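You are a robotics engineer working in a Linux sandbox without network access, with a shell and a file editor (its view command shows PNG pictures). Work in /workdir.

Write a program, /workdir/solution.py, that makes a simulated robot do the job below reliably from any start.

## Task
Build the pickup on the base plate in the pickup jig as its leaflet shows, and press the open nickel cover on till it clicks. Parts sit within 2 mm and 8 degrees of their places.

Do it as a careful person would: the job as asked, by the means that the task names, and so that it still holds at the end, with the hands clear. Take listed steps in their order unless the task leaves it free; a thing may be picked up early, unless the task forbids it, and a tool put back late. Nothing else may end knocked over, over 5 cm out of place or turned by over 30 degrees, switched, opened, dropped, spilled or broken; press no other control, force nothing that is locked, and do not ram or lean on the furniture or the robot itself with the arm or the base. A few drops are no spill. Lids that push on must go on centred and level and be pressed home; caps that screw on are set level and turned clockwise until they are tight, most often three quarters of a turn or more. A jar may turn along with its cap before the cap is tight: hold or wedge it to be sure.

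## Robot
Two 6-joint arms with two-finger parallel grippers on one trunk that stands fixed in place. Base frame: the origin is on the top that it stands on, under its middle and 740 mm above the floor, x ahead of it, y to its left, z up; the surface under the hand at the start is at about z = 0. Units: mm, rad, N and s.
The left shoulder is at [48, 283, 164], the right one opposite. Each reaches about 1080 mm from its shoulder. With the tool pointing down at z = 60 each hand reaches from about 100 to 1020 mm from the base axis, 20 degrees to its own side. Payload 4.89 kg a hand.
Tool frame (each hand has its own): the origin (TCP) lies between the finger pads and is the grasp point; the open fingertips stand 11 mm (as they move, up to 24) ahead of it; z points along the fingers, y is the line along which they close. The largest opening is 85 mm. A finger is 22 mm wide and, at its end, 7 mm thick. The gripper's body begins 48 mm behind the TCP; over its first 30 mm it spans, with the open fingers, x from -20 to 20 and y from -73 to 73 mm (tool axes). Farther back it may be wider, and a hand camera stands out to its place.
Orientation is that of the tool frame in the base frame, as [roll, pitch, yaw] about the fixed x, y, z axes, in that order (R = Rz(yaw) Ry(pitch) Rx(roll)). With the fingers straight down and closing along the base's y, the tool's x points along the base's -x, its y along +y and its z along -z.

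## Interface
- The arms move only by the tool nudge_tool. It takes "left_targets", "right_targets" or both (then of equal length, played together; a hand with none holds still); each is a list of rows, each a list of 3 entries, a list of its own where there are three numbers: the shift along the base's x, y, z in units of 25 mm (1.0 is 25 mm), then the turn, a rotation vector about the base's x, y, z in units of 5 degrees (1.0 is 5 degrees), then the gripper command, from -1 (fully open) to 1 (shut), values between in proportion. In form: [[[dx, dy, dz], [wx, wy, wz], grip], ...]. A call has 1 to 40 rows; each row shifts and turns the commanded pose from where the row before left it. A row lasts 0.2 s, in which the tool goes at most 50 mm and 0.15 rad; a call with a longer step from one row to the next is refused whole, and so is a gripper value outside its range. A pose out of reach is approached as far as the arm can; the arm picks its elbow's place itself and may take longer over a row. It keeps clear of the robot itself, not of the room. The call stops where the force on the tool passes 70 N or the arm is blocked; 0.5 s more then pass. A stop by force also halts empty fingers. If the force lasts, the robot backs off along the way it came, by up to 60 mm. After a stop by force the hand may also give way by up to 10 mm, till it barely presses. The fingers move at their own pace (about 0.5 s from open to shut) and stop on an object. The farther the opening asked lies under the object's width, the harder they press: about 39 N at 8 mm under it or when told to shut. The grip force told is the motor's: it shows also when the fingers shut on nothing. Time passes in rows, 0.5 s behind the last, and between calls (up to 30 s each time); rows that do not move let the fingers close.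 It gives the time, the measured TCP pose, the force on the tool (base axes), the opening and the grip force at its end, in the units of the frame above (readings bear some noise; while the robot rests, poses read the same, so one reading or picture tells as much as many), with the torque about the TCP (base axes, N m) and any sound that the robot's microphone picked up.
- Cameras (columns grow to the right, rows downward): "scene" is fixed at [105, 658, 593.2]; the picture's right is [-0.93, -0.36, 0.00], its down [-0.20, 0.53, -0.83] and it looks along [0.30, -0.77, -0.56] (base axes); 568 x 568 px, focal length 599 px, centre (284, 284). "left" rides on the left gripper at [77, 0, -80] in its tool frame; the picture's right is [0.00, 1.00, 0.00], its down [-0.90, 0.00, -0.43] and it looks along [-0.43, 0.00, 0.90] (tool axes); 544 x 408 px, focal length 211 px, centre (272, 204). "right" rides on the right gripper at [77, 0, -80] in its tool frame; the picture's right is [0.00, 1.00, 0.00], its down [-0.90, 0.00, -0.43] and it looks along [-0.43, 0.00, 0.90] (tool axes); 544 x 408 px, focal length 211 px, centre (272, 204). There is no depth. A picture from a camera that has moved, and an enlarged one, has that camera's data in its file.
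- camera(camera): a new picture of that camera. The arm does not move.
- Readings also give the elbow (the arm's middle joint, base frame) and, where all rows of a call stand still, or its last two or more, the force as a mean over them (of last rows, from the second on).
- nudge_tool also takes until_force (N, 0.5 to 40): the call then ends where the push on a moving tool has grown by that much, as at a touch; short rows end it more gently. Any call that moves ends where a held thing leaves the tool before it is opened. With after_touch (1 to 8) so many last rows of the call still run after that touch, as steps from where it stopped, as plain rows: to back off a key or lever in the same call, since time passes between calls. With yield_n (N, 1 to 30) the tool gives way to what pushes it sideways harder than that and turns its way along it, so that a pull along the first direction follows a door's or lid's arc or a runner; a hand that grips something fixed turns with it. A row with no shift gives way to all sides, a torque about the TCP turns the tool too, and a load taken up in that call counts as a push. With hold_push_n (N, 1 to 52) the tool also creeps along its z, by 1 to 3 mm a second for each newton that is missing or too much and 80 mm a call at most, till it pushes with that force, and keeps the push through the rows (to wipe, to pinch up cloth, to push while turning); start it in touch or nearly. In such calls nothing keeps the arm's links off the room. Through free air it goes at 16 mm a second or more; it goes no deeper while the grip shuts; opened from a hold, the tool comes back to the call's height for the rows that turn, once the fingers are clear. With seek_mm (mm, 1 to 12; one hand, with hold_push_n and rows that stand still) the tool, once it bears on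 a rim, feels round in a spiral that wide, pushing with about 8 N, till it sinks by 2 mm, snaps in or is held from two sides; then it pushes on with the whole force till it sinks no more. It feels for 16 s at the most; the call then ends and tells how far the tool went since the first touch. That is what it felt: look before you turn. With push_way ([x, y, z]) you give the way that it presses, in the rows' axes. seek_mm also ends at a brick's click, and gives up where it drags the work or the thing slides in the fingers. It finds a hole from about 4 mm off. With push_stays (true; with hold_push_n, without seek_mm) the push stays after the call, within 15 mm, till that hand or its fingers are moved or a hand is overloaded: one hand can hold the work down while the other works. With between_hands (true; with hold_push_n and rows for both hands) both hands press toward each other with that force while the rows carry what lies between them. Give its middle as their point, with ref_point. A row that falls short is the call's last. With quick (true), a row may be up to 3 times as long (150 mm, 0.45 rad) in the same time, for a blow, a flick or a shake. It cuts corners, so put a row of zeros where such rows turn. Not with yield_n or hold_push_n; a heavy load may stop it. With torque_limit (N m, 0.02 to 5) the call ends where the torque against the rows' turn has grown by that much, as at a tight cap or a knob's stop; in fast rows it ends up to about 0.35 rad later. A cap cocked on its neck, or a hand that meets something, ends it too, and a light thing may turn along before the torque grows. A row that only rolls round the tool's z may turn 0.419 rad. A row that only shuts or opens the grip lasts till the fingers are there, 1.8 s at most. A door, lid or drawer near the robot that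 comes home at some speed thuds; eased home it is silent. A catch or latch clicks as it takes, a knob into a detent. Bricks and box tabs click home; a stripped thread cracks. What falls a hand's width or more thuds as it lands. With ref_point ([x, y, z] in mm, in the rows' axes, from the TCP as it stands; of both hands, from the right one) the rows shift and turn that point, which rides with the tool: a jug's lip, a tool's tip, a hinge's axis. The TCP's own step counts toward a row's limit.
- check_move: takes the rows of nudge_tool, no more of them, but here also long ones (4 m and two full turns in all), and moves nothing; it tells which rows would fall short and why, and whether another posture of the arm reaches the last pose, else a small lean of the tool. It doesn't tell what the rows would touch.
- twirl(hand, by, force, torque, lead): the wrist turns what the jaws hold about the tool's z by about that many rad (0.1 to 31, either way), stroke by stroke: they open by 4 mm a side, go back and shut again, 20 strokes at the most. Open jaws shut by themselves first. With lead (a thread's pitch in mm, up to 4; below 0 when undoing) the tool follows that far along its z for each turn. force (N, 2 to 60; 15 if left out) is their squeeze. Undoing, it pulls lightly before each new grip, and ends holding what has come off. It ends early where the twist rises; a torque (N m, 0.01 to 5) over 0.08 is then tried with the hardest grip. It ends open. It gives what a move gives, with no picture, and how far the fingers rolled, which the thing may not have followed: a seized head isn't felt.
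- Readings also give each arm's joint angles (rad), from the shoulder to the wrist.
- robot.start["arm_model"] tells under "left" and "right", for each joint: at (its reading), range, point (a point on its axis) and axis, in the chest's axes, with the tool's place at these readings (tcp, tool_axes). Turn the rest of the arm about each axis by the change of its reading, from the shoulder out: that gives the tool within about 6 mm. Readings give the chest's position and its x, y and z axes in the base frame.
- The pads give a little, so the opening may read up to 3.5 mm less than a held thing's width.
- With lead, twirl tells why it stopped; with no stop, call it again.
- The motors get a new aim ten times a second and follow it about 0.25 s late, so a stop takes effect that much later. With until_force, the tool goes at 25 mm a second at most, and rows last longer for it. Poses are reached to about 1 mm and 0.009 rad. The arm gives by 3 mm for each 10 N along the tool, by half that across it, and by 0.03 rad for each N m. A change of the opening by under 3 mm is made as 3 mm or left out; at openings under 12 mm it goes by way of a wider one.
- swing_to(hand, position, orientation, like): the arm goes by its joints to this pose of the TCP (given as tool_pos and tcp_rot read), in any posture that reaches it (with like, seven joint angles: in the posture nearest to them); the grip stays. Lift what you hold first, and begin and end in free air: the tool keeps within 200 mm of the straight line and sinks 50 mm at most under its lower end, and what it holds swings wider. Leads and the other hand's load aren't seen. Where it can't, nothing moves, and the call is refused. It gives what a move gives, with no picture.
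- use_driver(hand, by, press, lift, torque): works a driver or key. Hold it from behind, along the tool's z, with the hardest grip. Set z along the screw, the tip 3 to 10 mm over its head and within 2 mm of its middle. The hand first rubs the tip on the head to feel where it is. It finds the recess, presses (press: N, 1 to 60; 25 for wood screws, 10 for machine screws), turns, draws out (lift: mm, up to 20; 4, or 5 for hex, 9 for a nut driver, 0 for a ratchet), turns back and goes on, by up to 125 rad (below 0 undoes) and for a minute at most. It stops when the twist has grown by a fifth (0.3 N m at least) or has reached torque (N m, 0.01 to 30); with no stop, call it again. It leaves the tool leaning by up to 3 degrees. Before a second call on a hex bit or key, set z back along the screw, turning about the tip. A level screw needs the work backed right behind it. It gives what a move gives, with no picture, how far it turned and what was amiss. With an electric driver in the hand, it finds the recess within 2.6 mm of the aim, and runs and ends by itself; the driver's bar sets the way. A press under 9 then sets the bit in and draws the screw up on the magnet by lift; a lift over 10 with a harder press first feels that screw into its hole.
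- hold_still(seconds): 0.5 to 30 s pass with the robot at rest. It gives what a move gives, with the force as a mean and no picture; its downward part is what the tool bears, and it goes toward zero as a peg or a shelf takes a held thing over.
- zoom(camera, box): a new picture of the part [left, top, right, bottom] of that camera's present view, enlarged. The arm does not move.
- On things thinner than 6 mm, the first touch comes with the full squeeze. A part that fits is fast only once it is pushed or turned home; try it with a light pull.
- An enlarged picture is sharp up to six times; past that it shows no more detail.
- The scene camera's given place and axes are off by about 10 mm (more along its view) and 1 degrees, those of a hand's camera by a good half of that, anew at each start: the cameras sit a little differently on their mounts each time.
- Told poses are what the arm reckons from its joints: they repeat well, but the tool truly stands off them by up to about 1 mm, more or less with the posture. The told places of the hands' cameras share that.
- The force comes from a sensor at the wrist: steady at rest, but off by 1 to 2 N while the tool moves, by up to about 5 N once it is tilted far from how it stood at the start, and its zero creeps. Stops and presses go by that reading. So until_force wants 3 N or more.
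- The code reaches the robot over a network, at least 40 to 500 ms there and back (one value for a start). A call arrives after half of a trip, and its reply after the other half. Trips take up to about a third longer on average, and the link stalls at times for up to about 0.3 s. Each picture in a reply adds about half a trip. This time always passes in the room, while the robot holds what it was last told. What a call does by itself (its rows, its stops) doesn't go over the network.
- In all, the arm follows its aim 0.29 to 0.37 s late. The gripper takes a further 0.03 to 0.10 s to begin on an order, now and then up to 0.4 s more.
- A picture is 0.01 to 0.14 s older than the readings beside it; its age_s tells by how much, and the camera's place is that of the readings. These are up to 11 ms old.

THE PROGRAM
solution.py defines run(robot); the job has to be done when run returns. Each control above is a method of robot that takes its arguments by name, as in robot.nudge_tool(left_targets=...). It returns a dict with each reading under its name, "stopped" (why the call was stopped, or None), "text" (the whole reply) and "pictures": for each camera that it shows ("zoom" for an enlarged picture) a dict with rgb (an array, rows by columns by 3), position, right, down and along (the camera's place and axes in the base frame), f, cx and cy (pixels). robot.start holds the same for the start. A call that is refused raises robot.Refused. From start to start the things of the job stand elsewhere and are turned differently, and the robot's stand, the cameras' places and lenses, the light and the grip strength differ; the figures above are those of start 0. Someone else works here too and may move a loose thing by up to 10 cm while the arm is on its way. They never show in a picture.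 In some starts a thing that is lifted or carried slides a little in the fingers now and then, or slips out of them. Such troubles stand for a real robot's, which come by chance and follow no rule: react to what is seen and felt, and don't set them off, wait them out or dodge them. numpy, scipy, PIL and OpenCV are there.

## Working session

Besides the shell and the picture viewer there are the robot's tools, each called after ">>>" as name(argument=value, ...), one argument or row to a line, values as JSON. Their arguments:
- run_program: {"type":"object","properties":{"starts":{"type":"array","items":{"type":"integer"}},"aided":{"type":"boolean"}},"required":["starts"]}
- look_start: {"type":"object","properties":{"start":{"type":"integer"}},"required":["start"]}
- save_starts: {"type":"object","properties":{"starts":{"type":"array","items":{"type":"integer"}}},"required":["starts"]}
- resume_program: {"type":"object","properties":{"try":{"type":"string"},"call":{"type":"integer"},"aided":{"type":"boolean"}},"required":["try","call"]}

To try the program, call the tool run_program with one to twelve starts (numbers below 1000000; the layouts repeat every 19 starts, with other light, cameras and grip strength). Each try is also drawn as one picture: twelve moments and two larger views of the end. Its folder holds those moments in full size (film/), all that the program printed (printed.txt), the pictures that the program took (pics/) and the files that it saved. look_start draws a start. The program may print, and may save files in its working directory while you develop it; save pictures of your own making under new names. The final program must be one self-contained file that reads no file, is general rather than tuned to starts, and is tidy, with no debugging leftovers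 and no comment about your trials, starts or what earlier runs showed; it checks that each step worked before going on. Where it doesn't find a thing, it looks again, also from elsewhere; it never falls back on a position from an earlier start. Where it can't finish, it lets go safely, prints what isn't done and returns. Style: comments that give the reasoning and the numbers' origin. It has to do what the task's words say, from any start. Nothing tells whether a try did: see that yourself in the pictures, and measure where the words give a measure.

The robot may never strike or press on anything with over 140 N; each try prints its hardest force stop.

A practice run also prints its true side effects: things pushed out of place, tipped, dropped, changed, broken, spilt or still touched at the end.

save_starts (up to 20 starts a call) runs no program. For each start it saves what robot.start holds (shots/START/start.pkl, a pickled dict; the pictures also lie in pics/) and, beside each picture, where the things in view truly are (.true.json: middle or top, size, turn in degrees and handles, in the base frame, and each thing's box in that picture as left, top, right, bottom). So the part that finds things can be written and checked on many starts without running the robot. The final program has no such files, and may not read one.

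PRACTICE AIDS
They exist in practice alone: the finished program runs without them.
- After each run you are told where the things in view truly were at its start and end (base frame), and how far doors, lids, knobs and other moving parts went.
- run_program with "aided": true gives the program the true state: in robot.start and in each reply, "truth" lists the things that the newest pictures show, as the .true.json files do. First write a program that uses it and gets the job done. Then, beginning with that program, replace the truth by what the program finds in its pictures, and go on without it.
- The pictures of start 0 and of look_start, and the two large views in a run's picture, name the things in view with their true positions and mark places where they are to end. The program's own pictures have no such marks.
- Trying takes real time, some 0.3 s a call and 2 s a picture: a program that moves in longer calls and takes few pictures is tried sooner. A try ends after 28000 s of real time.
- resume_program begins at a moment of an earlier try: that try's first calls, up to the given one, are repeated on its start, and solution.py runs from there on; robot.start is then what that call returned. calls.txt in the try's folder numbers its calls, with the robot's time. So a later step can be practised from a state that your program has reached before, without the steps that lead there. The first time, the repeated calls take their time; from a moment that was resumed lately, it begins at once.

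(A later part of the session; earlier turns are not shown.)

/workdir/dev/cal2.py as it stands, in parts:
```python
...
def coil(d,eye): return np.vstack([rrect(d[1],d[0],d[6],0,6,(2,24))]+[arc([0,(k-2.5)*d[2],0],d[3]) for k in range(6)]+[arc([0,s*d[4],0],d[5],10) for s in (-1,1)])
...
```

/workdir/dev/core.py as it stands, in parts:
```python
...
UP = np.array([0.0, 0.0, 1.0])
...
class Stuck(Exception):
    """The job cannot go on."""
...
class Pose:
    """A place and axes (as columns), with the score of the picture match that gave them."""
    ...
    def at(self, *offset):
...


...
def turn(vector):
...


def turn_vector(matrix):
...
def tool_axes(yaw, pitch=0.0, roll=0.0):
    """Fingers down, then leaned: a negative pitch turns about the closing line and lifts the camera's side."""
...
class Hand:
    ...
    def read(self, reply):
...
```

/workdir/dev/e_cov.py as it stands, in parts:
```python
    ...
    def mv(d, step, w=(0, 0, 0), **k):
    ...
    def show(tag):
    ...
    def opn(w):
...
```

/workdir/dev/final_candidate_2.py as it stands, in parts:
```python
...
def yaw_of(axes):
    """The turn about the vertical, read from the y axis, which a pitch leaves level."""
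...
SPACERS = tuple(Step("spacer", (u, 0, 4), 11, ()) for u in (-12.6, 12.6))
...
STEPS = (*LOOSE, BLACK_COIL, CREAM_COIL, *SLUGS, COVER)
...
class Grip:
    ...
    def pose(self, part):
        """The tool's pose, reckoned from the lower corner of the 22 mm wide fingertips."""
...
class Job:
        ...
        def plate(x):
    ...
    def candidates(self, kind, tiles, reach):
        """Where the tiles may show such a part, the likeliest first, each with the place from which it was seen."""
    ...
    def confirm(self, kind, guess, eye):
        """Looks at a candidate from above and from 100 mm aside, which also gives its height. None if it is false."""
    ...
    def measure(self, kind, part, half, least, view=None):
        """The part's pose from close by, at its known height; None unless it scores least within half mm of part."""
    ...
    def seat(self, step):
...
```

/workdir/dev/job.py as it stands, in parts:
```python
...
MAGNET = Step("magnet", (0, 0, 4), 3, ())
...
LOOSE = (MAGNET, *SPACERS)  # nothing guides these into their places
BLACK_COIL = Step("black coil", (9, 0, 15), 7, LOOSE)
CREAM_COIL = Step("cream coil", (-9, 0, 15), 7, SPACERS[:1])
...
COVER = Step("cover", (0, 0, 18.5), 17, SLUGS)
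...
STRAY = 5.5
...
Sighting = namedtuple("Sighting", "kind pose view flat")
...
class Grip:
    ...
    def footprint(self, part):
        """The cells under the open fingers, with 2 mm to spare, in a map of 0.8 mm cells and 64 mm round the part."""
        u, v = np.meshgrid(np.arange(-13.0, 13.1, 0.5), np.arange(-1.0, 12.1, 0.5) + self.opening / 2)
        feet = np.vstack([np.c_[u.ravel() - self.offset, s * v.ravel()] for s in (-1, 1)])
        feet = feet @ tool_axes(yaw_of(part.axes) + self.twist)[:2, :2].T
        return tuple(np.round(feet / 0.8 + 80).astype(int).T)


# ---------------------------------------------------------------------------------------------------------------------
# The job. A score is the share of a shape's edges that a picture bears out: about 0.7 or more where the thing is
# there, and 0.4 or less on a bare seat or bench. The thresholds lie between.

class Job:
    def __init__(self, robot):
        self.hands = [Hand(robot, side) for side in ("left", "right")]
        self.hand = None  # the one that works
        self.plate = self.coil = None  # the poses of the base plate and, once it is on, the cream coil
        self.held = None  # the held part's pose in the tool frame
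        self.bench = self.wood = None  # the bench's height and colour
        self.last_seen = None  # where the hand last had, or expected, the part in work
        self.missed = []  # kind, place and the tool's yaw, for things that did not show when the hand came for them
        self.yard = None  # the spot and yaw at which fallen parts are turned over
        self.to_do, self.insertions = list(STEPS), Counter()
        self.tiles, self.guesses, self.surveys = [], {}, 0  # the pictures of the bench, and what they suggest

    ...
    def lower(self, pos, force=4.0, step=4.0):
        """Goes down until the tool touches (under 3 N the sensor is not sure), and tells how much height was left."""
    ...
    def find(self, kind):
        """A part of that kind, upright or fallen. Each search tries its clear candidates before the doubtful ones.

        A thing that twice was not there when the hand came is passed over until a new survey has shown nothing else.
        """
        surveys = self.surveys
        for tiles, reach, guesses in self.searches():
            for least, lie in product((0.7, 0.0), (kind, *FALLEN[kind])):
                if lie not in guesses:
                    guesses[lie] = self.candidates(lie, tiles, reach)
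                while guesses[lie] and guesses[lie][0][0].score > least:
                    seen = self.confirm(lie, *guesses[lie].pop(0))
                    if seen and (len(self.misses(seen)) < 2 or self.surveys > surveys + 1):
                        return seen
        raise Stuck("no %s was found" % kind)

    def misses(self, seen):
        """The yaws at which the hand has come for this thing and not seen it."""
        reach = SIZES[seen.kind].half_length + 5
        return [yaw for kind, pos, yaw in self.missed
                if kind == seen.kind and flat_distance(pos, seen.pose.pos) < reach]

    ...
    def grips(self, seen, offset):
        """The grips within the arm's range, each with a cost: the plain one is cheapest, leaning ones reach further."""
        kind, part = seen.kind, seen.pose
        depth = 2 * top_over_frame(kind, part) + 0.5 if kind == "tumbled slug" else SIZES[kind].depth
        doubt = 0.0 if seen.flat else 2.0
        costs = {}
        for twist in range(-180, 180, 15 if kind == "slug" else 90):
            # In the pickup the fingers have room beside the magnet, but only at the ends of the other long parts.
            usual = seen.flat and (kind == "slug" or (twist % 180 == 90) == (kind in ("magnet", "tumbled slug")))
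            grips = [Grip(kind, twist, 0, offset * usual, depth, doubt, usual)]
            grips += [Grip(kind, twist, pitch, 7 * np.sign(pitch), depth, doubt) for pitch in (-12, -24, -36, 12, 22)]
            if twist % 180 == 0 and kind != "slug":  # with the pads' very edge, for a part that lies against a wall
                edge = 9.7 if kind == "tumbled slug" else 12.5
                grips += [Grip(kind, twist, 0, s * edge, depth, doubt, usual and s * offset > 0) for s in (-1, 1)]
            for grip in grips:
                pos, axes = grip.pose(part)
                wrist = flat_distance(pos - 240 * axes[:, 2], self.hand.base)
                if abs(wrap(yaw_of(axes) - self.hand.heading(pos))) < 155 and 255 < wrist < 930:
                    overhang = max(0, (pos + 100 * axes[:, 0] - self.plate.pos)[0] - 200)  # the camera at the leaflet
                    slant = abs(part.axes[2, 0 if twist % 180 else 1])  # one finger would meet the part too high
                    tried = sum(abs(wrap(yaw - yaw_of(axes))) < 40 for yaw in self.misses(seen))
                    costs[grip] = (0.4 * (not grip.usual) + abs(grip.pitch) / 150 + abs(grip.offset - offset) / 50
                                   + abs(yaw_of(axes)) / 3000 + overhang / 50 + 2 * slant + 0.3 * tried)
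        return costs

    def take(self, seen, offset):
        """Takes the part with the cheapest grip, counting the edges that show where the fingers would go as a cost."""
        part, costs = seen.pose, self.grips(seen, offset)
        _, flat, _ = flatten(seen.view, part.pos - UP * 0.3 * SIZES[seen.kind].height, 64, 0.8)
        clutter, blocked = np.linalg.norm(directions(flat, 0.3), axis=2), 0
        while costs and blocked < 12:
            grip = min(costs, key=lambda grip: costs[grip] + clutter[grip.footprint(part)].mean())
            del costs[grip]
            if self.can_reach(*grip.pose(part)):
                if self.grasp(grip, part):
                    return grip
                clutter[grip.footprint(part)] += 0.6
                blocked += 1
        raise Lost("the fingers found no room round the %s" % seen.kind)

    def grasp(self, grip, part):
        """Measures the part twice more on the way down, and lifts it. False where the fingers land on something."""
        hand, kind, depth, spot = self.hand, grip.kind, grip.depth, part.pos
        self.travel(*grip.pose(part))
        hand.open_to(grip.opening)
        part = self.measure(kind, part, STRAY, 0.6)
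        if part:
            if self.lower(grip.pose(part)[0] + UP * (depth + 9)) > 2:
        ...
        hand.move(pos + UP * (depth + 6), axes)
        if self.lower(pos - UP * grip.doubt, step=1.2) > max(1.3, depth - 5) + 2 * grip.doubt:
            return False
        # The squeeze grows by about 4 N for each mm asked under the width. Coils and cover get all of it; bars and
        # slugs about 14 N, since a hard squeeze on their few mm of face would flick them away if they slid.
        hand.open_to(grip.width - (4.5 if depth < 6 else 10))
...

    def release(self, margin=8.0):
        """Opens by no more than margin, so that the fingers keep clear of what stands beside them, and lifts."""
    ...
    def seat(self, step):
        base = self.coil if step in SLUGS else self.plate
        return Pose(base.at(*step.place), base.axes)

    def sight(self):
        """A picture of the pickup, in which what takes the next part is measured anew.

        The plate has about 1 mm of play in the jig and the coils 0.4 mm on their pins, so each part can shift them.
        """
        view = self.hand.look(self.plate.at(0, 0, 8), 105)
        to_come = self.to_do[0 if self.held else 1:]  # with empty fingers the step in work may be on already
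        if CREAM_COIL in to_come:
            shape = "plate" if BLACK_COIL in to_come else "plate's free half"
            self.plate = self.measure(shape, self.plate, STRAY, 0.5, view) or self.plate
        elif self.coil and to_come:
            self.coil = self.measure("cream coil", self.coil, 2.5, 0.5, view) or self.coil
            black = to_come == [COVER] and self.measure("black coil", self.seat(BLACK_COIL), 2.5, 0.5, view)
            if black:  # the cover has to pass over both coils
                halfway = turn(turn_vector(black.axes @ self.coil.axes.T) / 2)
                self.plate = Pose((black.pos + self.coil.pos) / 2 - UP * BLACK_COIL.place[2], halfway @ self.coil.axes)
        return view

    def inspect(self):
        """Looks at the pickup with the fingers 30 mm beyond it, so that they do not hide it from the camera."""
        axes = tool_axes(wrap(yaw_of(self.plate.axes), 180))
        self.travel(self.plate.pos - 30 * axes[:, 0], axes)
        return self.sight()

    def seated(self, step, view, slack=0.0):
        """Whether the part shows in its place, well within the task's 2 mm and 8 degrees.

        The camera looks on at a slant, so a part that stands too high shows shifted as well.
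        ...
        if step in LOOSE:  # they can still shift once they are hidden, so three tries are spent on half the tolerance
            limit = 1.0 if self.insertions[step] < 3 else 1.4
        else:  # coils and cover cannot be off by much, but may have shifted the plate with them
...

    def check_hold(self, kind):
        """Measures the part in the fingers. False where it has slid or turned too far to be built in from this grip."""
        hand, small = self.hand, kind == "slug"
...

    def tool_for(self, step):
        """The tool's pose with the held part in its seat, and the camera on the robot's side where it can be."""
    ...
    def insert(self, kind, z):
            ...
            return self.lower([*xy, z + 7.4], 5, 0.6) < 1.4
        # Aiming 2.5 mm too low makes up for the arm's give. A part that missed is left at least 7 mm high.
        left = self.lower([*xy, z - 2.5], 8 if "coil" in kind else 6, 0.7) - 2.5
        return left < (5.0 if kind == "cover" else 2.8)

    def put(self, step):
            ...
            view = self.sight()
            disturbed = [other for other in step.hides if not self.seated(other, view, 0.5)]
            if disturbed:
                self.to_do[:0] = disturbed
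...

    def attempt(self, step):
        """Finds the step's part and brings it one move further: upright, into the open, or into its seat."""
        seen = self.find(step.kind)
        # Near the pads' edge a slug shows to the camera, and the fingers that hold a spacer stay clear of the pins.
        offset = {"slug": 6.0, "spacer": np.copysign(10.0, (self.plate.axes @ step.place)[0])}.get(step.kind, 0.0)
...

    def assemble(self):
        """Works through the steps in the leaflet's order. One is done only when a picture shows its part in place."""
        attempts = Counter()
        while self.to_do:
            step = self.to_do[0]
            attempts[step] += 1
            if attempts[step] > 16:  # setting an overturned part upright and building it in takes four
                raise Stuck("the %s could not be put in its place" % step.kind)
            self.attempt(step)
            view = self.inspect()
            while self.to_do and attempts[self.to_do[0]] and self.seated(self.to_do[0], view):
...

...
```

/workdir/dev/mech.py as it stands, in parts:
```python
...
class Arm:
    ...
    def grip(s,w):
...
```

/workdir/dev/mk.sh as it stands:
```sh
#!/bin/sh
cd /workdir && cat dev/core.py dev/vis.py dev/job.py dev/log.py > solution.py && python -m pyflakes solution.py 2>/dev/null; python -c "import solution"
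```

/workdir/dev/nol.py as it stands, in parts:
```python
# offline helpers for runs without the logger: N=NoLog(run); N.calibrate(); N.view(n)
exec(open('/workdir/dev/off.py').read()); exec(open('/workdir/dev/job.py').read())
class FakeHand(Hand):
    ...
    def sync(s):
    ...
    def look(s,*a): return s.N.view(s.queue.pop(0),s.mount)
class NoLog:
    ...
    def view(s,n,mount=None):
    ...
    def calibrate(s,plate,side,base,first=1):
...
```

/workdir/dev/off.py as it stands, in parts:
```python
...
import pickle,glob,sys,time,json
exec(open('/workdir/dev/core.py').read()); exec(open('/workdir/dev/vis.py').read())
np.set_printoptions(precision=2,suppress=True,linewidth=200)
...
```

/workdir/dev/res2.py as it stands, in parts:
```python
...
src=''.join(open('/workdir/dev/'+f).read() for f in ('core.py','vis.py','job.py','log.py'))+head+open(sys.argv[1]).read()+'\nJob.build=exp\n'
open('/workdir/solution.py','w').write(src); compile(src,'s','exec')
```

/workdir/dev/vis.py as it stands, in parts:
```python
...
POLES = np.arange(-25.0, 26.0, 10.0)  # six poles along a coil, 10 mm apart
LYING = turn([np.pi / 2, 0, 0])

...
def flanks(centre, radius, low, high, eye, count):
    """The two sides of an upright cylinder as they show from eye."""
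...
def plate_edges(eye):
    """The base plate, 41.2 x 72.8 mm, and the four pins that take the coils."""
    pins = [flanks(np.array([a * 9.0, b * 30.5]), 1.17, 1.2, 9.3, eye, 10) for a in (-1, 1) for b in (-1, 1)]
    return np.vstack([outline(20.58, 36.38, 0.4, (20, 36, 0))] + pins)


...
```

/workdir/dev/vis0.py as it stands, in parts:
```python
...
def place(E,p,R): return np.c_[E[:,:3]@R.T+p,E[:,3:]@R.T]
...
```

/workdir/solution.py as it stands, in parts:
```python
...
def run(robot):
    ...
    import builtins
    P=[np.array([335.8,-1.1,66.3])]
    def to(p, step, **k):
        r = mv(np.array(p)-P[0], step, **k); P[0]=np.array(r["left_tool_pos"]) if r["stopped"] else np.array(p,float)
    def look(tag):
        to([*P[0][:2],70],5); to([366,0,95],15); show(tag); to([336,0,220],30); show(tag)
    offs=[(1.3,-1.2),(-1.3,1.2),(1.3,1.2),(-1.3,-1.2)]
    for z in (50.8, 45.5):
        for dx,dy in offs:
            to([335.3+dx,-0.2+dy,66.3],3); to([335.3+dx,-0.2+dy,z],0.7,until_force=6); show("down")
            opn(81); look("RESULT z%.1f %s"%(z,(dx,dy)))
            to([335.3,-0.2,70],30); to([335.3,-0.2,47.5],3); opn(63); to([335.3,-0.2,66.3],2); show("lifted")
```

```bash
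cd /workdir && grep -v "^mv" runs/069_start185/printed.txt | sed 's/ t0//g; s/, /,/g'
```

```text
down spacer [323,0,28] y90 | coil [327,0,35] y90 | coil [345,0,36] y-91 t1 | cover [337,-1,48] y-90 t2 | plate [341,-13,24] y-90
RESULT z50.8 (1.3,-1.2) coil [327,0,35] y90 t1 | coil [345,0,35] y-91 | cover [336,-2,42] y-91 t12 | plate [341,-13,24] y-90
RESULT z50.8 (1.3,-1.2) coil [327,0,35] y90 t1 | coil [345,0,35] y-91 | cover [336,-2,42] y-91 t12 | plate [341,-13,24] y-90
lifted spacer [323,1,28] y90 | coil [326,2,35] y89 t1 | coil [344,1,35] y-91 t1 | cover [336,0,61] y-91 t10 | plate [341,-12,24] y-90
down spacer [323,1,28] y90 | coil [326,1,35] y89 t1 | coil [344,1,35] y-90 | cover [335,1,55] y-91 t10 | plate [341,-12,24] y-90
RESULT z50.8 (-1.3,1.2) coil [326,1,35] y89 t1 | coil [345,1,35] y-90 t1 | cover [331,1,42] y-92 t23 | plate [341,-12,24] y-90
RESULT z50.8 (-1.3,1.2) coil [326,1,35] y89 t1 | coil [345,1,35] y-90 t1 | cover [331,1,42] y-92 t23 | plate [341,-12,24] y-90
lifted spacer [323,0,28] y91 | coil [326,1,35] y90 t1 | coil [344,0,35] y-90 t1 | cover [331,1,60] y-92 t22 | plate [341,-12,24] y-90
down spacer [323,0,28] y90 t4 | coil [326,1,36] y90 t5 | coil [345,0,35] y-90 | cover [332,2,56] y-92 t22 | plate [341,-13,24] y-90
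RESULT z50.8 (1.3,1.2) coil [326,1,35] y90 t1 | coil [345,0,35] y-90 t1 | cover [330,1,42] y-90 t23 | plate [341,-13,24] y-90
RESULT z50.8 (1.3,1.2) coil [326,1,35] y90 t1 | coil [345,0,35] y-90 t1 | cover [330,1,42] y-90 t23 | plate [341,-13,24] y-90
lifted coil [326,0,35] y90 t1 | coil [344,-1,35] y-90 t1 | cover [330,0,60] y-90 t22 | plate [341,-13,24] y-90
down coil [326,0,35] y90 | coil [344,-1,35] y-90 | cover [328,-1,44] y-90 t22 | plate [341,-13,24] y-90
RESULT z50.8 (-1.3,-1.2) coil [326,0,35] y90 t1 | coil [344,-1,35] y-90 t1 | cover [328,-1,41] y-90 t24 | plate [341,-13,24] y-90
RESULT z50.8 (-1.3,-1.2) coil [326,0,35] y90 t1 | coil [344,-1,35] y-90 t1 | cover [328,-1,41] y-90 t24 | plate [341,-13,24] y-90
lifted coil [326,1,35] y90 t1 | coil [344,1,35] y-90 t1 | cover [328,1,60] y-90 t23 | plate [341,-12,24] y-90
down coil [326,1,39] y90 t7 | coil [345,0,35] y-90 t1 | cover [329,0,52] y-90 t23 | plate [341,-13,24] y-90
RESULT z45.5 (1.3,-1.2) coil [326,1,35] y90 t1 | coil [345,0,35] y-90 t1 | cover [332,1,42] y-91 t23 | plate [341,-13,24] y-90
RESULT z45.5 (1.3,-1.2) coil [326,1,35] y90 t1 | coil [345,0,35] y-90 t1 | cover [332,1,42] y-91 t23 | plate [341,-13,24] y-90
lifted spacer [324,-2,28] y91 | coil [327,-1,35] y90 t1 | coil [345,-1,35] y-90 t1 | cover [332,-1,60] y-91 t22 | plate [341,-14,24] y-90
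down spacer [323,-2,28] y91 t1 | coil [327,-1,36] y90 t2 | coil [345,-1,35] y-90 t1 | cover [332,0,53] y-91 t22 | plate [341,-14,24] y-90
RESULT z45.5 (-1.3,1.2) coil [327,-1,35] y90 t1 | coil [345,-1,35] y-90 t1 | cover [331,-1,42] y-90 t23 | plate [341,-14,24] y-90
RESULT z45.5 (-1.3,1.2) coil [327,-1,35] y90 t1 | coil [345,-1,35] y-90 t1 | cover [331,-1,42] y-90 t23 | plate [341,-14,24] y-90
lifted spacer [323,0,28] y91 | coil [326,1,35] y90 t1 | coil [344,1,35] y-90 t1 | cover [331,1,60] y-91 t22 | plate [341,-13,24] y-90
down spacer [324,-1,28] y91 t1 | coil [326,1,36] y90 t5 | coil [345,0,35] y-90 | cover [332,2,56] y-91 t22 | plate [341,-13,24] y-90
RESULT z45.5 (1.3,1.2) coil [327,1,35] y91 t1 | coil [345,0,35] y-90 t1 | cover [331,0,42] y-91 t23 | plate [341,-13,24] y-90
RESULT z45.5 (1.3,1.2) coil [327,1,35] y91 t1 | coil [345,0,35] y-90 t1 | cover [331,0,42] y-91 t23 | plate [341,-13,24] y-90
lifted coil [326,1,35] y90 t1 | coil [345,1,35] y-90 t1 | cover [331,1,60] y-91 t22 | plate [341,-12,24] y-90
down coil [326,1,40] y89 t10 | coil [345,0,35] y-90 t1 | cover [329,0,52] y-91 t22 | plate [341,-13,24] y-90
RESULT z45.5 (-1.3,-1.2) coil [326,1,35] y90 t1 | coil [345,0,35] y-90 t1 | cover [329,0,41] y-90 t23 | plate [341,-13,24] y-90
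RESULT z45.5 (-1.3,-1.2) coil [326,1,35] y90 t1 | coil [345,0,35] y-90 t1 | cover [329,0,41] y-90 t23 | plate [341,-13,24] y-90
lifted coil [326,0,35] y90 t1 | coil [345,0,35] y-90 t1 | cover [329,0,60] y-90 t23 | plate [341,-13,24] y-90
```

```bash
cd /workdir && python - <<'E'
s=open('/workdir/dev/e_cov.py').read().replace('EXP','''
    P=[np.array([335.8,-1.1,66.3])]
    def to(p, step, **k):
        r = mv(np.array(p)-P[0], step, **k); P[0]=np.array(r["left_tool_pos"]) if r["stopped"] else np.array(p,float); return r
    mv([0,0,-15.8],0.7); P[0][2]-=15.8; opn(81); mv([0,0,0],1,w=(1.0,-1.0,0))
    def pick():
        to([335.3,-0.2,P[0][2]],3); to([335.3,-0.2,47.5],3); opn(63); to([335.3,-0.2,66.3],2); show("LIFTED")
    pick()
    offs=[(0.8,-0.9),(-0.8,0.9),(0.8,0.9),(-0.8,-0.9),(0.8,-0.9)]
    for z in (51.0, 45.5):
        for dx,dy in offs:
            to([335.3+dx,-0.2+dy,66.3],3); r=to([335.3+dx,-0.2+dy,z],0.7,until_force=6); show("down z%.1f %s"%(z,(dx,dy)))
            if r["left_tool_pos"][2]>53: print("blocked"); to([*P[0][:2],66.3],2); continue
            opn(81); show("released"); pick()
''')
open('/workdir/solution.py','w').write(s)
E
```

```text
(no output)
```

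>>> resume_program(
  try="061_start185",
  call=582,
  aided=true,
)

```text
start 185: the program ran to its end; ended at 1081 s after 72 calls; force stops 0; side effects: hb cover is still touched; picture: runs/070_start185/film.png
truly, at the start (base frame, mm): bar magnet middle [313.0, 152.0, 16.0], turned -79.0 degrees; maple spacer middle [278.0, 150.0, 16.0], turned -90.0 degrees; maple spacer middle [362.0, 150.0, 16.0], turned -90.0 degrees; cream slug coil middle [251.0, -110.0, 6.0], turned 62.0 degrees; black screw coil middle [185.0, 97.0, 6.0], turned -173.0 degrees; pole slug middle [403.0, -213.0, 7.0], turned -161.0 degrees; open nickel cover middle [473.0, -242.0, 9.0], turned -76.0 degrees; pickup leaflet middle [613.0, 88.0, 133.0], turned -85.0 degrees; resonator leaflet middle [629.0, -600.0, 133.0], turned -90.0 degrees; pickup base plate middle [341.0, -13.0, 24.0], turned -90.0 degrees; brass thumb screw middle [320.0, -447.0, 62.0], turned -90.0 degrees; cover plate middle [320.0, -520.0, 66.0], turned -90.0 degrees; brass thumb screw middle [320.0, -593.0, 62.0], turned -90.0 degrees; resonator ukulele middle [320.0, -677.0, 39.0], turned -90.0 degrees; cracked bridge middle [355.0, -350.0, 8.0], turned -90.0 degrees; brass tuner washer middle [400.0, 340.0, 15.0], turned -90.0 degrees
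truly, at the end (base frame, mm): maple spacer middle [324.0, 0.0, 28.0], turned 90.0 degrees; cream slug coil middle [327.0, 0.0, 35.0], turned 90.0 degrees; black screw coil middle [345.0, 0.0, 35.0], turned -90.0 degrees; open nickel cover middle [336.0, 0.0, 55.0], turned -90.0 degrees; pickup base plate middle [341.0, -13.0, 24.0], turned -90.0 degrees; pickup leaflet middle [613.0, 88.0, 133.0], turned -85.0 degrees; tuner nut middle [250.0, 318.0, 3.0], turned -90.0 degrees; cracked bridge middle [355.0, -350.0, 8.0], turned -90.0 degrees; brass tuner washer middle [400.0, 380.0, 15.0], turned -90.0 degrees; brass tuner washer middle [400.0, 420.0, 15.0], turned -90.0 degrees; brass thumb screw middle [320.0, -447.0, 62.0], turned -90.0 degrees
, 24] y-90 t0
blocked
mv [0.  0.  5.7] [335.4, 1.6, 65.6] [3.105, 0.0, 3.133] [-0.3, 0.2, -1.6] [0.0, -0.04, 0.0] 72.8  None
mv [-0.9 -1.8  0. ] [334.4, -0.6, 65.6] [3.105, 0.0, 3.133] [-0.2, 0.2, -1.5] [-0.02, -0.02, -0.01] 72.8  None
mv [  0.    0.  -20.8] [334.7, -1.1, 47.0] [3.106, -0.002, 3.133] [-1.0, -0.3, 1.2] [0.04, -0.14, 0.01] 72.8 stopped in row 31 (l None
down z45.5 (-0.8, -0.9) coil [327, 0, 35] y90 t1 | coil [345, -1, 35] y-89 t0 | cover [336, -1, 36] y-90 t1 | plate [341, -13, 24] y-90 t0
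mv [0. 0. 0.] [334.6, -1.1, 47.0] [3.106, 0.0, 3.133] [-0.8, -0.4, 0.1] [0.05, -0.13, 0.01] 82.0  None
released coil [327, 0, 35] y90 t1 | coil [345, -1, 35] y-89 t0 | cover [336, -1, 36] y-90 t0 | plate [341, -13, 24] y-90 t0
mv [0.6 0.9 0. ] [335.3, -0.4, 47.1] [3.106, -0.002, 3.133] [-0.9, -0.7, 0.2] [0.1, -0.13, 0.01] 82.0  None
mv [0.  0.  0.5] [335.3, -0.4, 47.1] [3.106, 0.0, 3.133] [-0.9, -1.1, 0.4] [0.17, -0.14, -0.01] 82.0  None
mv [0. 0. 0.] [335.3, -0.5, 47.4] [3.106, -0.002, 3.133] [-1.2, -1.1, 0.9] [0.12, -0.16, 0.0] 72.8  None
mv [ 0.   0.  18.8] [334.9, -0.2, 66.6] [3.106, 0.0, 3.133] [-1.0, 0.7, -1.0] [-0.09, -0.13, -0.01] 72.8  None
LIFTED spacer [323, 0, 28] y90 t0 | coil [327, 0, 35] y90 t0 | coil [345, -1, 35] y-89 t0 | cover [336, 0, 55] y-90 t0 | plate [341, -13, 24] y-90 t0
mv [ 0.8 -0.9  0. ] [335.6, -1.2, 66.4] [3.105, -0.002, 3.133] [-1.3, 0.6, -0.9] [-0.07, -0.19, -0.01] 72.8  None
mv [  0.    0.  -20.8] [336.0, -1.6, 47.2] [3.108, -0.002, 3.133] [-1.4, 0.2, 2.9] [0.01, -0.01, -0.01] 72.8  None
down z45.5 (0.8, -0.9) coil [327, 0, 35] y90 t1 | coil [345, -1, 35] y-89 t0 | cover [336, -1, 36] y-90 t0 | plate [341, -14, 24] y-90 t0
mv [0. 0. 0.] [335.9, -1.7, 47.3] [3.107, -0.001, 3.133] [-0.7, -0.5, -1.3] [0.08, -0.1, 0.01] 82.0  None
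released coil [327, 0, 35] y90 t1 | coil [345, -1, 35] y-89 t0 | cover [336, -1, 36] y-90 t0 | plate [341, -14, 24] y-90 t0
mv [-0.8  0.9  0. ] [335.1, -0.8, 45.3] [3.107, -0.001, 3.133] [-0.8, -0.5, -1.6] [0.09, -0.11, 0.01] 82.0  None
mv [0. 0. 2.] [335.3, -0.8, 47.3] [3.107, -0.001, 3.133] [-0.8, 0.0, -1.3] [0.01, -0.1, 0.0] 82.0  None
mv [0. 0. 0.] [335.2, -0.8, 47.6] [3.107, -0.001, 3.133] [-1.0, 0.2, -0.6] [-0.03, -0.11, 0.0] 73.2  None
mv [ 0.   0.  18.8] [335.1, -0.4, 66.4] [3.107, -0.001, 3.133] [-0.7, 0.1, -1.6] [-0.01, -0.1, -0.03] 73.2  None
LIFTED spacer [324, 0, 28] y90 t0 | coil [327, 0, 35] y90 t1 | coil [345, 0, 35] y-90 t0 | cover [336, 0, 55] y-90 t0 | plate [341, -13, 24] y-90 t0
```

```bash
cd /workdir && grep -v "^mv" runs/070_start185/printed.txt | sed 's/ t0//g; s/, /,/g; s/coil \[[^|]*| //g'; sed -n 3p runs/070_start185/printed.txt
```

```text
LIFTED spacer [323,0,28] y90 | cover [335,0,54] y-90 | plate [341,-13,24] y-90
down z51.0 (0.8,-0.9) cover [336,-1,39] y-90 | plate [341,-13,24] y-90
released cover [335,0,36] y-90 | plate [341,-13,24] y-90
LIFTED spacer [323,0,28] y90 | cover [335,0,55] y-90 | plate [341,-13,24] y-90
down z51.0 (-0.8,0.9) spacer [323,0,28] y90 | cover [335,1,49] y-90 | plate [341,-13,24] y-90
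blocked
down z51.0 (0.8,0.9) spacer [323,-1,28] y90 | cover [336,1,49] y-90 | plate [341,-13,24] y-90
blocked
down z51.0 (-0.8,-0.9) spacer [323,-1,28] y90 | cover [334,0,49] y-90 | plate [341,-13,24] y-90
blocked
down z51.0 (0.8,-0.9) cover [335,0,39] y-90 | plate [341,-13,24] y-90
released cover [336,-1,36] y-90 | plate [341,-13,24] y-90
LIFTED spacer [323,1,28] y90 | cover [335,1,55] y-90 t1 | plate [341,-13,24] y-90
down z45.5 (0.8,-0.9) spacer [324,0,28] y90 t1 | cover [336,0,48] y-90 t2 | plate [341,-13,24] y-90
blocked
down z45.5 (-0.8,0.9) spacer [324,0,28] y90 | cover [336,1,49] y-90 t1 | plate [341,-13,24] y-90
blocked
down z45.5 (0.8,0.9) spacer [324,0,28] y90 t1 | cover [336,1,50] y-90 t1 | plate [341,-13,24] y-90
blocked
down z45.5 (-0.8,-0.9) cover [336,-1,36] y-90 t1 | plate [341,-13,24] y-90
released cover [336,-1,36] y-90 | plate [341,-13,24] y-90
LIFTED spacer [323,0,28] y90 | cover [336,0,55] y-90 | plate [341,-13,24] y-90
down z45.5 (0.8,-0.9) cover [336,-1,36] y-90 | plate [341,-14,24] y-90
released cover [336,-1,36] y-90 | plate [341,-14,24] y-90
LIFTED spacer [324,0,28] y90 | cover [336,0,55] y-90 | plate [341,-13,24] y-90
mv [0. 0. 0.] [336.0, -1.5, 50.0] [3.102, -0.003, 3.133] [-1.2, 1.1, -0.7] [-0.14, -0.17, 0.0] 81.6  None
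```

```bash
cd /workdir && cp dev/final_candidate_2.py solution.py
cat > /tmp/a.py <<'E'
exec(open('/workdir/dev/nol.py').read())
np.set_printoptions(precision=2,suppress=True)
N=NoLog('061_start187'); print(N.ns[:14])
j=N.calibrate([335,0,26],'left',[60,420])
j.wood=np.median([N.view(n).rgb[::8,::8] for n in (52,55,57,60,62,64,67,69,72)],axis=(0,1,2)); j.surveys=1
v=N.view(150); j.plate=j.measure('plate',j.plate,5.5,0.5,v); print(j.plate.pos)
p=j.measure('spacer',j.seat(SPACERS[0]),5,0.5,v); print('spacer',p.pos-j.seat(SPACERS[0]).pos,p.score,yaw_of(p.axes))
j.to_do=list(STEPS[1:])
t=N.view(152); tile=(np.r_[j.seat(SPACERS[0]).pos[:2]-[10,0],j.bench],t)
for kind in ('spacer','tipped spacer'):
    for part,eye in j.candidates(kind,[tile],40):
        print(kind,part.pos,part.score,yaw_of(part.axes))
        j.hand.queue=[155,157]; j.hand.sync(); j.overlook=lambda *a: j.hand.look()
        s=j.confirm(kind,part,eye); print('   ->',s and (s.pose.pos,s.pose.score,s.flat))
E
python /tmp/a.py; cat runs/06[0]_*/log.txt runs/050_*/log.txt runs/049_*/log.txt | grep -o "match plate[a-z' ]* d\[[^]]*\] s[0-9.]*" | sed 's/ d\[.*\]//' | awk '{s=substr($NF,2); k=(NF>3)?"half":"plate"; n[k]++; if(s<0.5)f[k]++; if(s<0.6)g[k]++; if(s<0.7)h[k]++} END{for(k in n)print k,n[k],f[k]+0,g[k]+0,h[k]+0}'
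```

```text
[6, 11, 15, 18, 22, 25, 29, 32, 36, 40, 44, 50, 52, 55]
True True mount [ 5.84 -2.21 -2.57  1.63  7.64  1.54] plate [335.65   0.53  26.71] 0.862151563167572 tie [0.41 0.16 0.  ] next 52
[335.77   0.17  26.71]
spacer [-0.46  1.42  0.  ] 0.949999988079071 -1.7681066436095778
spacer [323.17   2.29  18.71] 0.686945915222168 -4.0
   -> (array([323.04,   2.23,  30.71]), 0.8504858613014221, True)
spacer [352.17  -8.71  18.71] 0.6078320145606995 -0.0
   -> None
spacer [342.17  39.29  34.71] 0.6033594608306885 88.0
   -> None
tipped spacer [328.17   5.29  38.71] 0.7341029047966003 -0.0
   -> (array([328.95,   2.85,  29.13]), 0.7483970522880554, False)
tipped spacer [299.17 -32.71  22.71] 0.6810191869735718 -0.0
   -> None
tipped spacer [344.17   0.29  38.71] 0.6015067100524902 -0.0
   -> None
half 130 0 0 0
plate 326 0 0 11
```

```bash
cd /workdir && cat runs/06[0]_*/log.txt runs/050_*/log.txt runs/049_*/log.txt | grep -o "match [a-z]* coil d\[[^]]*\] s[0-9.]*" | sed 's/ d\[.*\]//' | awk '{s=substr($NF,2); k=$2; n[k]++; if(s<0.5)f[k]++; if(s<0.6)g[k]++; if(s<0.7)h[k]++} END{for(k in n)print k,n[k],f[k]+0,g[k]+0,h[k]+0}'; grep -h -B3 -A1 "match [a-z]* coil d\[[^]]*\] s0.[0-5]" runs/060_*/log.txt runs/050_*/log.txt runs/049_*/log.txt | grep -A1 "coil d\[[^]]*\] s0.[0-5]" | grep -v "^--" | cut -c1-110 | head -60; grep -h "insert .*cover" -B1 runs/060_*/log.txt runs/050_*/log.txt | cut -c1-170 | head -60
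```

```text
overturned 21 16 16 21
cream 722 5 5 12
black 343 29 29 29
 228  match black coil d[1.50 -2.40 0.00] s0.20
 228 seated [black coil(9, 0) V228] -> False
 175    match black coil d[-2.40 4.20 0.00] s0.09
 175    X grasp Lost('the black coil is no longer there')
 181  match black coil d[2.40 -1.80 0.00] s0.15
 181 seated [black coil(9, 0) V181] -> False
 295  match cream coil d[-1.20 -2.70 0.00] s0.25
 295 seated [cream coil(-9, 0) V292] -> False
 330  match cream coil d[-0.90 -1.50 0.00] s0.23
 330 seated [cream coil(-9, 0) V327] -> False
 365  match cream coil d[-1.50 0.90 0.00] s0.24
 365 seated [cream coil(-9, 0) V362] -> False
 169    match black coil d[1.80 -3.00 0.00] s0.05
 169    X grasp Lost('the black coil is no longer there')
 175  match black coil d[1.20 -2.70 0.00] s0.19
 175 seated [black coil(9, 0) V175] -> False
 187  match black coil d[2.70 -0.60 0.00] s0.15
 187 seated [black coil(9, 0) V187] -> False
 206    match cream coil d[1.50 3.30 0.00] s0.08
 206    X grasp Lost('the cream coil is no longer there')
 212  match cream coil d[-0.30 -0.90 0.00] s0.25
 212 seated [cream coil(-9, 0) V212] -> False
 186  match black coil d[-2.70 0.90 0.00] s0.16
 186 seated [black coil(9, 0) V186] -> False
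 199    match black coil d[2.70 -4.20 0.00] s0.07
 199    X grasp Lost('the black coil is no longer there')
 205  match black coil d[-2.40 -2.70 0.00] s0.17
 205 seated [black coil(9, 0) V205] -> False
 236  match black coil d[-2.70 -2.70 0.00] s0.16
 236 seated [black coil(9, 0) V236] -> False
 233     match overturned coil d[-3.60 3.30 0.00] s0.21
 233     X grasp Lost('the overturned coil is no longer there')
 238  match black coil d[1.80 0.90 0.00] s0.17
 238 seated [black coil(9, 0) V238] -> False
 268     match overturned coil d[1.50 1.20 0.00] s0.38
 268     X grasp Lost('the overturned coil is no longer there')
 273  match black coil d[1.50 2.40 0.00] s0.19
 273 seated [black coil(9, 0) V273] -> False
 307     match overturned coil d[3.60 -1.50 0.00] s0.32
 307     X grasp Lost('the overturned coil is no longer there')
 312  match black coil d[1.50 0.30 0.00] s0.18
 312 seated [black coil(9, 0) V312] -> False
 342     match overturned coil d[1.20 -0.60 0.00] s0.46
 342     X grasp Lost('the overturned coil is no longer there')
 347  match black coil d[1.50 1.20 0.00] s0.18
 347 seated [black coil(9, 0) V347] -> False
 377     match overturned coil d[0.90 0.30 0.00] s0.42
 377     X grasp Lost('the overturned coil is no longer there')
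 382  match black coil d[1.50 -0.90 0.00] s0.17
 382 seated [black coil(9, 0) V382] -> False
 414     match overturned coil d[1.20 1.80 0.00] s0.40
 414     X grasp Lost('the overturned coil is no longer there')
 419  match black coil d[1.50 -1.20 0.00] s0.18
 419 seated [black coil(9, 0) V419] -> False
 449     match overturned coil d[-0.90 -0.30 0.00] s0.43
 449     X grasp Lost('the overturned coil is no longer there')
 454  match black coil d[1.80 1.50 0.00] s0.19
 454 seated [black coil(9, 0) V454] -> False
 491     match overturned coil d[0.00 0.00 0.00] s0.44
 491     X grasp Lost('the overturned coil is no longer there')
 588    lower [[286.45 51.04 44.65] 6 0.70] -> 3.05 at [286.90 51.10 47.70] F [-0.20 1.30 1.00] w 72.9 q 35.8 STOP
 588   insert [cover 47.15] -> True
--
 582    lower [[335.05 0.49 44.59] 6 0.70] -> 3.11 at [335.40 -0.20 47.70] F [-0.20 -0.70 1.80] w 72.8 q 26.4 STOP
 582   insert [cover 47.09] -> True
--
 672    lower [[336.35 501.20 45.49] 6 0.70] -> 2.61 at [336.20 501.30 48.10] F [0.20 0.40 0.50] w 72.7 q 26.6 STOP
 672   insert [cover 47.99] -> True
--
 608    lower [[336.34 -0.20 45.31] 6 0.70] -> 2.99 at [336.90 -0.60 48.30] F [-0.30 0.30 1.70] w 72.7 q 27.0 STOP
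 608   insert [cover 47.81] -> True
--
 530    lower [[284.44 51.25 44.38] 6 0.70] -> 2.92 at [284.20 51.40 47.30] F [0.30 0.40 3.00] w 72.8 q 25.4 STOP
 530   insert [cover 46.88] -> True
--
 651    lower [[336.91 100.75 45.58] 6 0.70] -> 3.32 at [336.80 101.00 48.90] F [0.90 1.00 2.10] w 72.7 q 37.5 STOP
 651   insert [cover 48.08] -> True
--
 556    lower [[337.82 -101.48 45.89] 6 0.70] -> 2.91 at [337.90 -101.50 48.80] F [-0.30 0.70 1.80] w 72.8 q 27.5 STOP
 556   insert [cover 48.39] -> True
--
 532    lower [[337.59 -2.16 44.27] 6 0.70] -> 2.83 at [337.70 -2.10 47.10] F [-0.20 0.10 1.60] w 72.8 q 32.8 STOP
 532   insert [cover 46.77] -> True
--
 512    lower [[287.45 -50.77 46.04] 6 0.70] -> 2.56 at [287.70 -51.00 48.60] F [0.40 -0.10 1.00] w 72.8 q 26.6 STOP
 512   insert [cover 48.54] -> True
--
 739    lower [[336.34 -100.80 45.58] 6 0.70] -> 2.92 at [336.10 -100.90 48.50] F [0.60 -0.10 2.30] w 72.9 q 33.9 STOP
 739   insert [cover 48.08] -> True
--
 528    lower [[285.66 48.32 44.05] 6 0.70] -> 3.15 at [285.60 48.60 47.20] F [-0.50 1.30 1.70] w 72.9 q 29.0 STOP
 528   insert [cover 46.55] -> True
--
 514    lower [[335.90 -1.35 45.46] 6 0.70] -> 2.14 at [336.20 -1.90 47.60] F [-0.70 0.60 5.70] w 72.9 q 27.5 
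 514   insert [cover 47.96] -> True
--
 458    lower [[335.95 -100.64 45.28] 6 0.70] -> 16.82 at [335.80 -100.80 62.10] F [0.00 0.00 2.70] w 72.8 q 29.9 STOP
 458   insert [cover 47.78] -> False
--
 466    lower [[336.68 -101.00 45.17] 6 0.70] -> 3.23 at [336.70 -101.50 48.40] F [0.60 -0.10 2.50] w 72.8 q 29.5 STOP
 466   insert [cover 47.67] -> True
--
 533    lower [[333.90 -1.03 45.81] 6 0.70] -> 2.39 at [334.30 -1.10 48.20] F [-0.20 0.10 1.20] w 72.8 q 36.0 STOP
 533   insert [cover 48.31] -> True
--
 464    lower [[334.61 -1.02 45.27] 6 0.70] -> 2.73 at [334.50 -1.10 48.00] F [0.00 0.40 2.30] w 72.8 q 33.0 STOP
 464   insert [cover 47.77] -> True
--
 738    lower [[286.91 -49.80 46.03] 6 0.70] -> 3.37 at [287.20 -50.00 49.40] F [-1.10 -0.60 2.00] w 72.9 q 33.8 STOP
 738   insert [cover 48.53] -> True
--
 779    lower [[335.92 -101.98 46.07] 6 0.70] -> 2.53 at [335.80 -101.90 48.60] F [-0.30 1.30 5.10] w 72.9 q 35.7 
 779   insert [cover 48.57] -> True
--
 507    lower [[336.92 -0.58 45.37] 6 0.70] -> 3.23 at [337.30 -0.30 48.60] F [0.20 -0.10 2.00] w 72.8 q 33.2 STOP
 507   insert [cover 47.87] -> True
--
 710    lower [[337.28 499.20 46.47] 6 0.70] -> 2.43 at [337.50 499.20 48.90] F [-0.50 1.50 1.90] w 72.8 q 36.4 STOP
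 710   insert [cover 48.97] -> True
--
```

```bash
cd /workdir && cp dev/job.py dev/old/job_c2.py && cp dev/vis.py dev/old/vis_c2.py && python - <<'E'
def sub(f, pairs):
    s=open(f).read()
    for a,b in pairs:
        assert s.count(a)==1,(s.count(a),a)
        s=s.replace(a,b)
    open(f,'w').write(s)
sub('dev/vis.py',[
('''LYING = turn(''','''PINS = np.array([[u, v, 0] for u in (-9.0, 9.0) for v in (-30.5, 30.5)])  # on the base plate, two for each coil
LYING = turn('''),
('''    pins = [flanks(np.array([a * 9.0, b * 30.5]), 1.17, 1.2, 9.3, eye, 10) for a in (-1, 1) for b in (-1, 1)]
''','''    pins = [flanks(pin[:2], 1.17, 1.2, 9.3, eye, 10) for pin in PINS]
'''),
])
sub('dev/job.py',[
('''        return tuple(np.round(feet / 0.8 + 80).astype(int).T)
''','''        return tuple(np.round(feet / 0.8 + 80).astype(int).T)

    def meets(self, part, pins):
        """Whether the 22 x 7 mm fingers would meet one of these pins (1.2 mm in radius) as they come down or close."""
        along, across, _ = np.abs((pins - part.pos) @ tool_axes(yaw_of(part.axes) + self.twist) + [self.offset, 0, 0]).T
        return np.any((along < 12.2) & (across > self.width / 2 - 1.2) & (across < self.opening / 2 + 8.2))
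'''),
('''for things that did not show when the hand came for them''','''for things that could not be taken when the hand came'''),
('''        A thing that twice was not there when the hand came is passed over until a new survey has shown nothing else.
''','''        A thing that twice could not be taken is passed over until a new survey has shown nothing else.
'''),
('''        """The yaws at which the hand has come for this thing and not seen it."""''','''        """The yaws at which the hand has come for this thing in vain."""'''),
('''        costs = {}
''','''        pins, costs = [self.plate.at(*pin) for pin in PINS], {}
'''),
('''                                   + abs(yaw_of(axes)) / 3000 + overhang / 50 + 2 * slant + 0.3 * tried)
''','''                                   + abs(yaw_of(axes)) / 3000 + overhang / 50 + 2 * slant + 0.3 * tried
                                   + 2 * grip.meets(part, pins))
'''),
('''                blocked += 1
''','''                blocked += 1
        self.missed.append((seen.kind, part.pos, yaw_of(self.hand.axes)))
'''),
('''+ 2 * grip.doubt:
            return False
''','''+ 2 * grip.doubt:
            self.release(4.0)  # fingers that are wedged over something would lift it along
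            return False
'''),
('''        return Pose(base.at(*step.place), base.axes)
''','''        return Pose(base.at(*step.place), base.axes, base.score)
'''),
('''        The plate has about 1 mm of play in the jig and the coils 0.4 mm on their pins, so each part can shift them.
        """
        view = self.hand.look(self.plate.at(0, 0, 8), 105)
        to_come = self.to_do[0 if self.held else 1:]  # with empty fingers the step in work may be on already
        if CREAM_COIL in to_come:
            shape = "plate" if BLACK_COIL in to_come else "plate's free half"
            self.plate = self.measure(shape, self.plate, STRAY, 0.5, view) or self.plate
        elif self.coil and to_come:
            self.coil = self.measure("cream coil", self.coil, 2.5, 0.5, view) or self.coil
            black = to_come == [COVER] and self.measure("black coil", self.seat(BLACK_COIL), 2.5, 0.5, view)
            if black:  # the cover has to pass over both coils
                halfway = turn(turn_vector(black.axes @ self.coil.axes.T) / 2)
                self.plate = Pose((black.pos + self.coil.pos) / 2 - UP * BLACK_COIL.place[2], halfway @ self.coil.axes)
        return view
''','''        The plate has about 1 mm of play in the jig and the coils 0.4 mm on their pins, so each part can shift them.
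        What does not show keeps its pose with a score of 0, and nothing is built on it until it shows again.
        """
        view = self.hand.look(self.plate.at(0, 0, 8), 105)

        def anew(shape, pose, half):
            return self.measure(shape, pose, half, 0.5, view) or Pose(pose.pos, pose.axes)

        to_come = self.to_do[0 if self.held else 1:]  # with empty fingers the step in work may be on already
        if CREAM_COIL in to_come:
            self.plate = anew("plate" if BLACK_COIL in to_come else "plate's free half", self.plate, STRAY)
        elif self.coil and to_come:
            self.coil = anew("cream coil", self.coil, 2.5)
            if to_come == [COVER]:  # the cover has to pass over both coils
                cream, black = self.coil, anew("black coil", self.seat(BLACK_COIL), 2.5)
                self.plate = Pose((black.pos + cream.pos) / 2 - UP * BLACK_COIL.place[2],
                                  turn(turn_vector(black.axes @ cream.axes.T) / 2) @ cream.axes,
                                  min(black.score, cream.score))
        return view
'''),
('''    def check_hold(self, kind):
''','''    def askew(self, step, view):
        """The step's bar, where it was put in but lies a little off its seat; it is then taken up from there."""
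        if step in LOOSE and self.insertions[step]:
            part = self.measure(step.kind, self.seat(step), 4.0, 0.7, view)
            return part and Sighting(step.kind, part, view, True)
        return None

    def check_hold(self, kind):
'''),
('''        # Aiming 2.5 mm too low makes up for the arm's give. A part that missed is left at least 7 mm high.
        left = self.lower([*xy, z - 2.5], 8 if "coil" in kind else 6, 0.7) - 2.5
        return left < (5.0 if kind == "cover" else 2.8)
''','''        # In its last 2 mm the cover centres itself on the plate. Held fast, it would instead jerk the plate from under
        # the loose spacers, so it is let go 4 mm short and slides the rest of the way.
        if kind == "cover":
            return self.lower([*xy, z + 4], 5, 0.7) < 2.5
        # Aiming 2.5 mm too low makes up for the arm's give. A part that missed is left at least 7 mm high.
        return self.lower([*xy, z - 2.5], 8 if "coil" in kind else 6, 0.7) - 2.5 < 2.8
'''),
('''            disturbed = [other for other in step.hides if not self.seated(other, view, 0.5)]
''','''            # Between the spacers the magnet is out of the fingers' reach, so it is given all of the tolerance.
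            disturbed = [other for other in step.hides if not self.seated(other, view, 1.0 if other == MAGNET else 0.5)]
'''),
('''            self.sight()
            pos, axes = self.tool_for(step)
''','''            self.sight()
            if not self.seat(step).score:
                return False
            pos, axes = self.tool_for(step)
'''),
('''    def attempt(self, step):
        """Finds the step's part and brings it one move further: upright, into the open, or into its seat."""
        seen = self.find(step.kind)
''','''    def attempt(self, step, seen):
        """Brings the step's part one move further: upright, into the open, or into its seat."""
'''),
('''        attempts = Counter()
''','''        attempts, view = Counter(), None
'''),
('''            self.attempt(step)
''','''            self.attempt(step, self.askew(step, view) or self.find(step.kind))
'''),
])
E
awk 'length>120{print FILENAME": "FNR": "length}' dev/core.py dev/vis.py dev/job.py; grep -n "def put" -A40 dev/job.py
```

```text
693:    def put(self, step):
694-        """Builds the held part in and lets go. False, still holding it, where that cannot be done from this grip."""
695-        hand = self.hand
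696-        pos, axes = self.tool_for(step)
697-        beyond = 60 if step == MAGNET else 30  # that far past its seat, the held part does not hide it
698-        self.travel(pos - beyond * axes[:, 0], axes)
699-        if not self.check_hold(step.kind):
700-            return False
701-        if step.hides:
702-            view = self.sight()
703-            # Between the spacers the magnet is out of the fingers' reach, so it is given all of the tolerance.
704-            disturbed = [other for other in step.hides if not self.seated(other, view, 1.0 if other == MAGNET else 0.5)]
705-            if disturbed:
706-                self.to_do[:0] = disturbed
707-                return False
708-        for _ in range(4):
709-            # Part and seat are measured from one pose close to the last, so that the errors of both cancel.
710-            pos, axes = self.tool_for(step)
711-            hand.move(pos - beyond * axes[:, 0] + UP * (step.entry + 16), axes, step=15)
712-            if not self.check_hold(step.kind):
713-                return False
714-            self.sight()
715-            if not self.seat(step).score:
716-                return False
717-            pos, axes = self.tool_for(step)
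718-            hand.move(pos + UP * (step.entry + 8), axes, step=15)
719-            hand.move(pos + UP * (step.entry + 2), step=3)
720-            self.line_up(step)
721-            if self.insert(step.kind, pos[2]):
722-                self.release(5.5 if step.kind == "spacer" else 8.0)  # the jig's walls stand close to a spacer's ends
723-                return True
724-            hand.move([*hand.aim[:2], pos[2] + step.entry + 16], step=5)
725-        return False
726-
727-    def attempt(self, step, seen):
728-        """Brings the step's part one move further: upright, into the open, or into its seat."""
729-        # Near the pads' edge a slug shows to the camera, and the fingers that hold a spacer stay clear of the pins.
730-        offset = {"slug": 6.0, "spacer": np.copysign(10.0, (self.plate.axes @ step.place)[0])}.get(step.kind, 0.0)
731-        try:
732-            if seen.kind != step.kind:
733-                self.turn_over(seen)
```

```bash
cd /workdir && sh dev/mk.sh && python - <<'E'
s=open('solution.py').read()
a="limit = 1.0 if self.insertions[step] < 3 else 1.4"; assert a in s
s=s.replace(a,"limit = 0.05 if self.insertions[step] < 3 else 1.4")
a="            attempts[step] += 1\n"; assert a in s
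s=s.replace(a,a+"            if step == BLACK_COIL: raise Stuck('experiment over')\n")
open('solution.py','w').write(s); compile(s,'s','exec')
E
```

```text
(no output)
```

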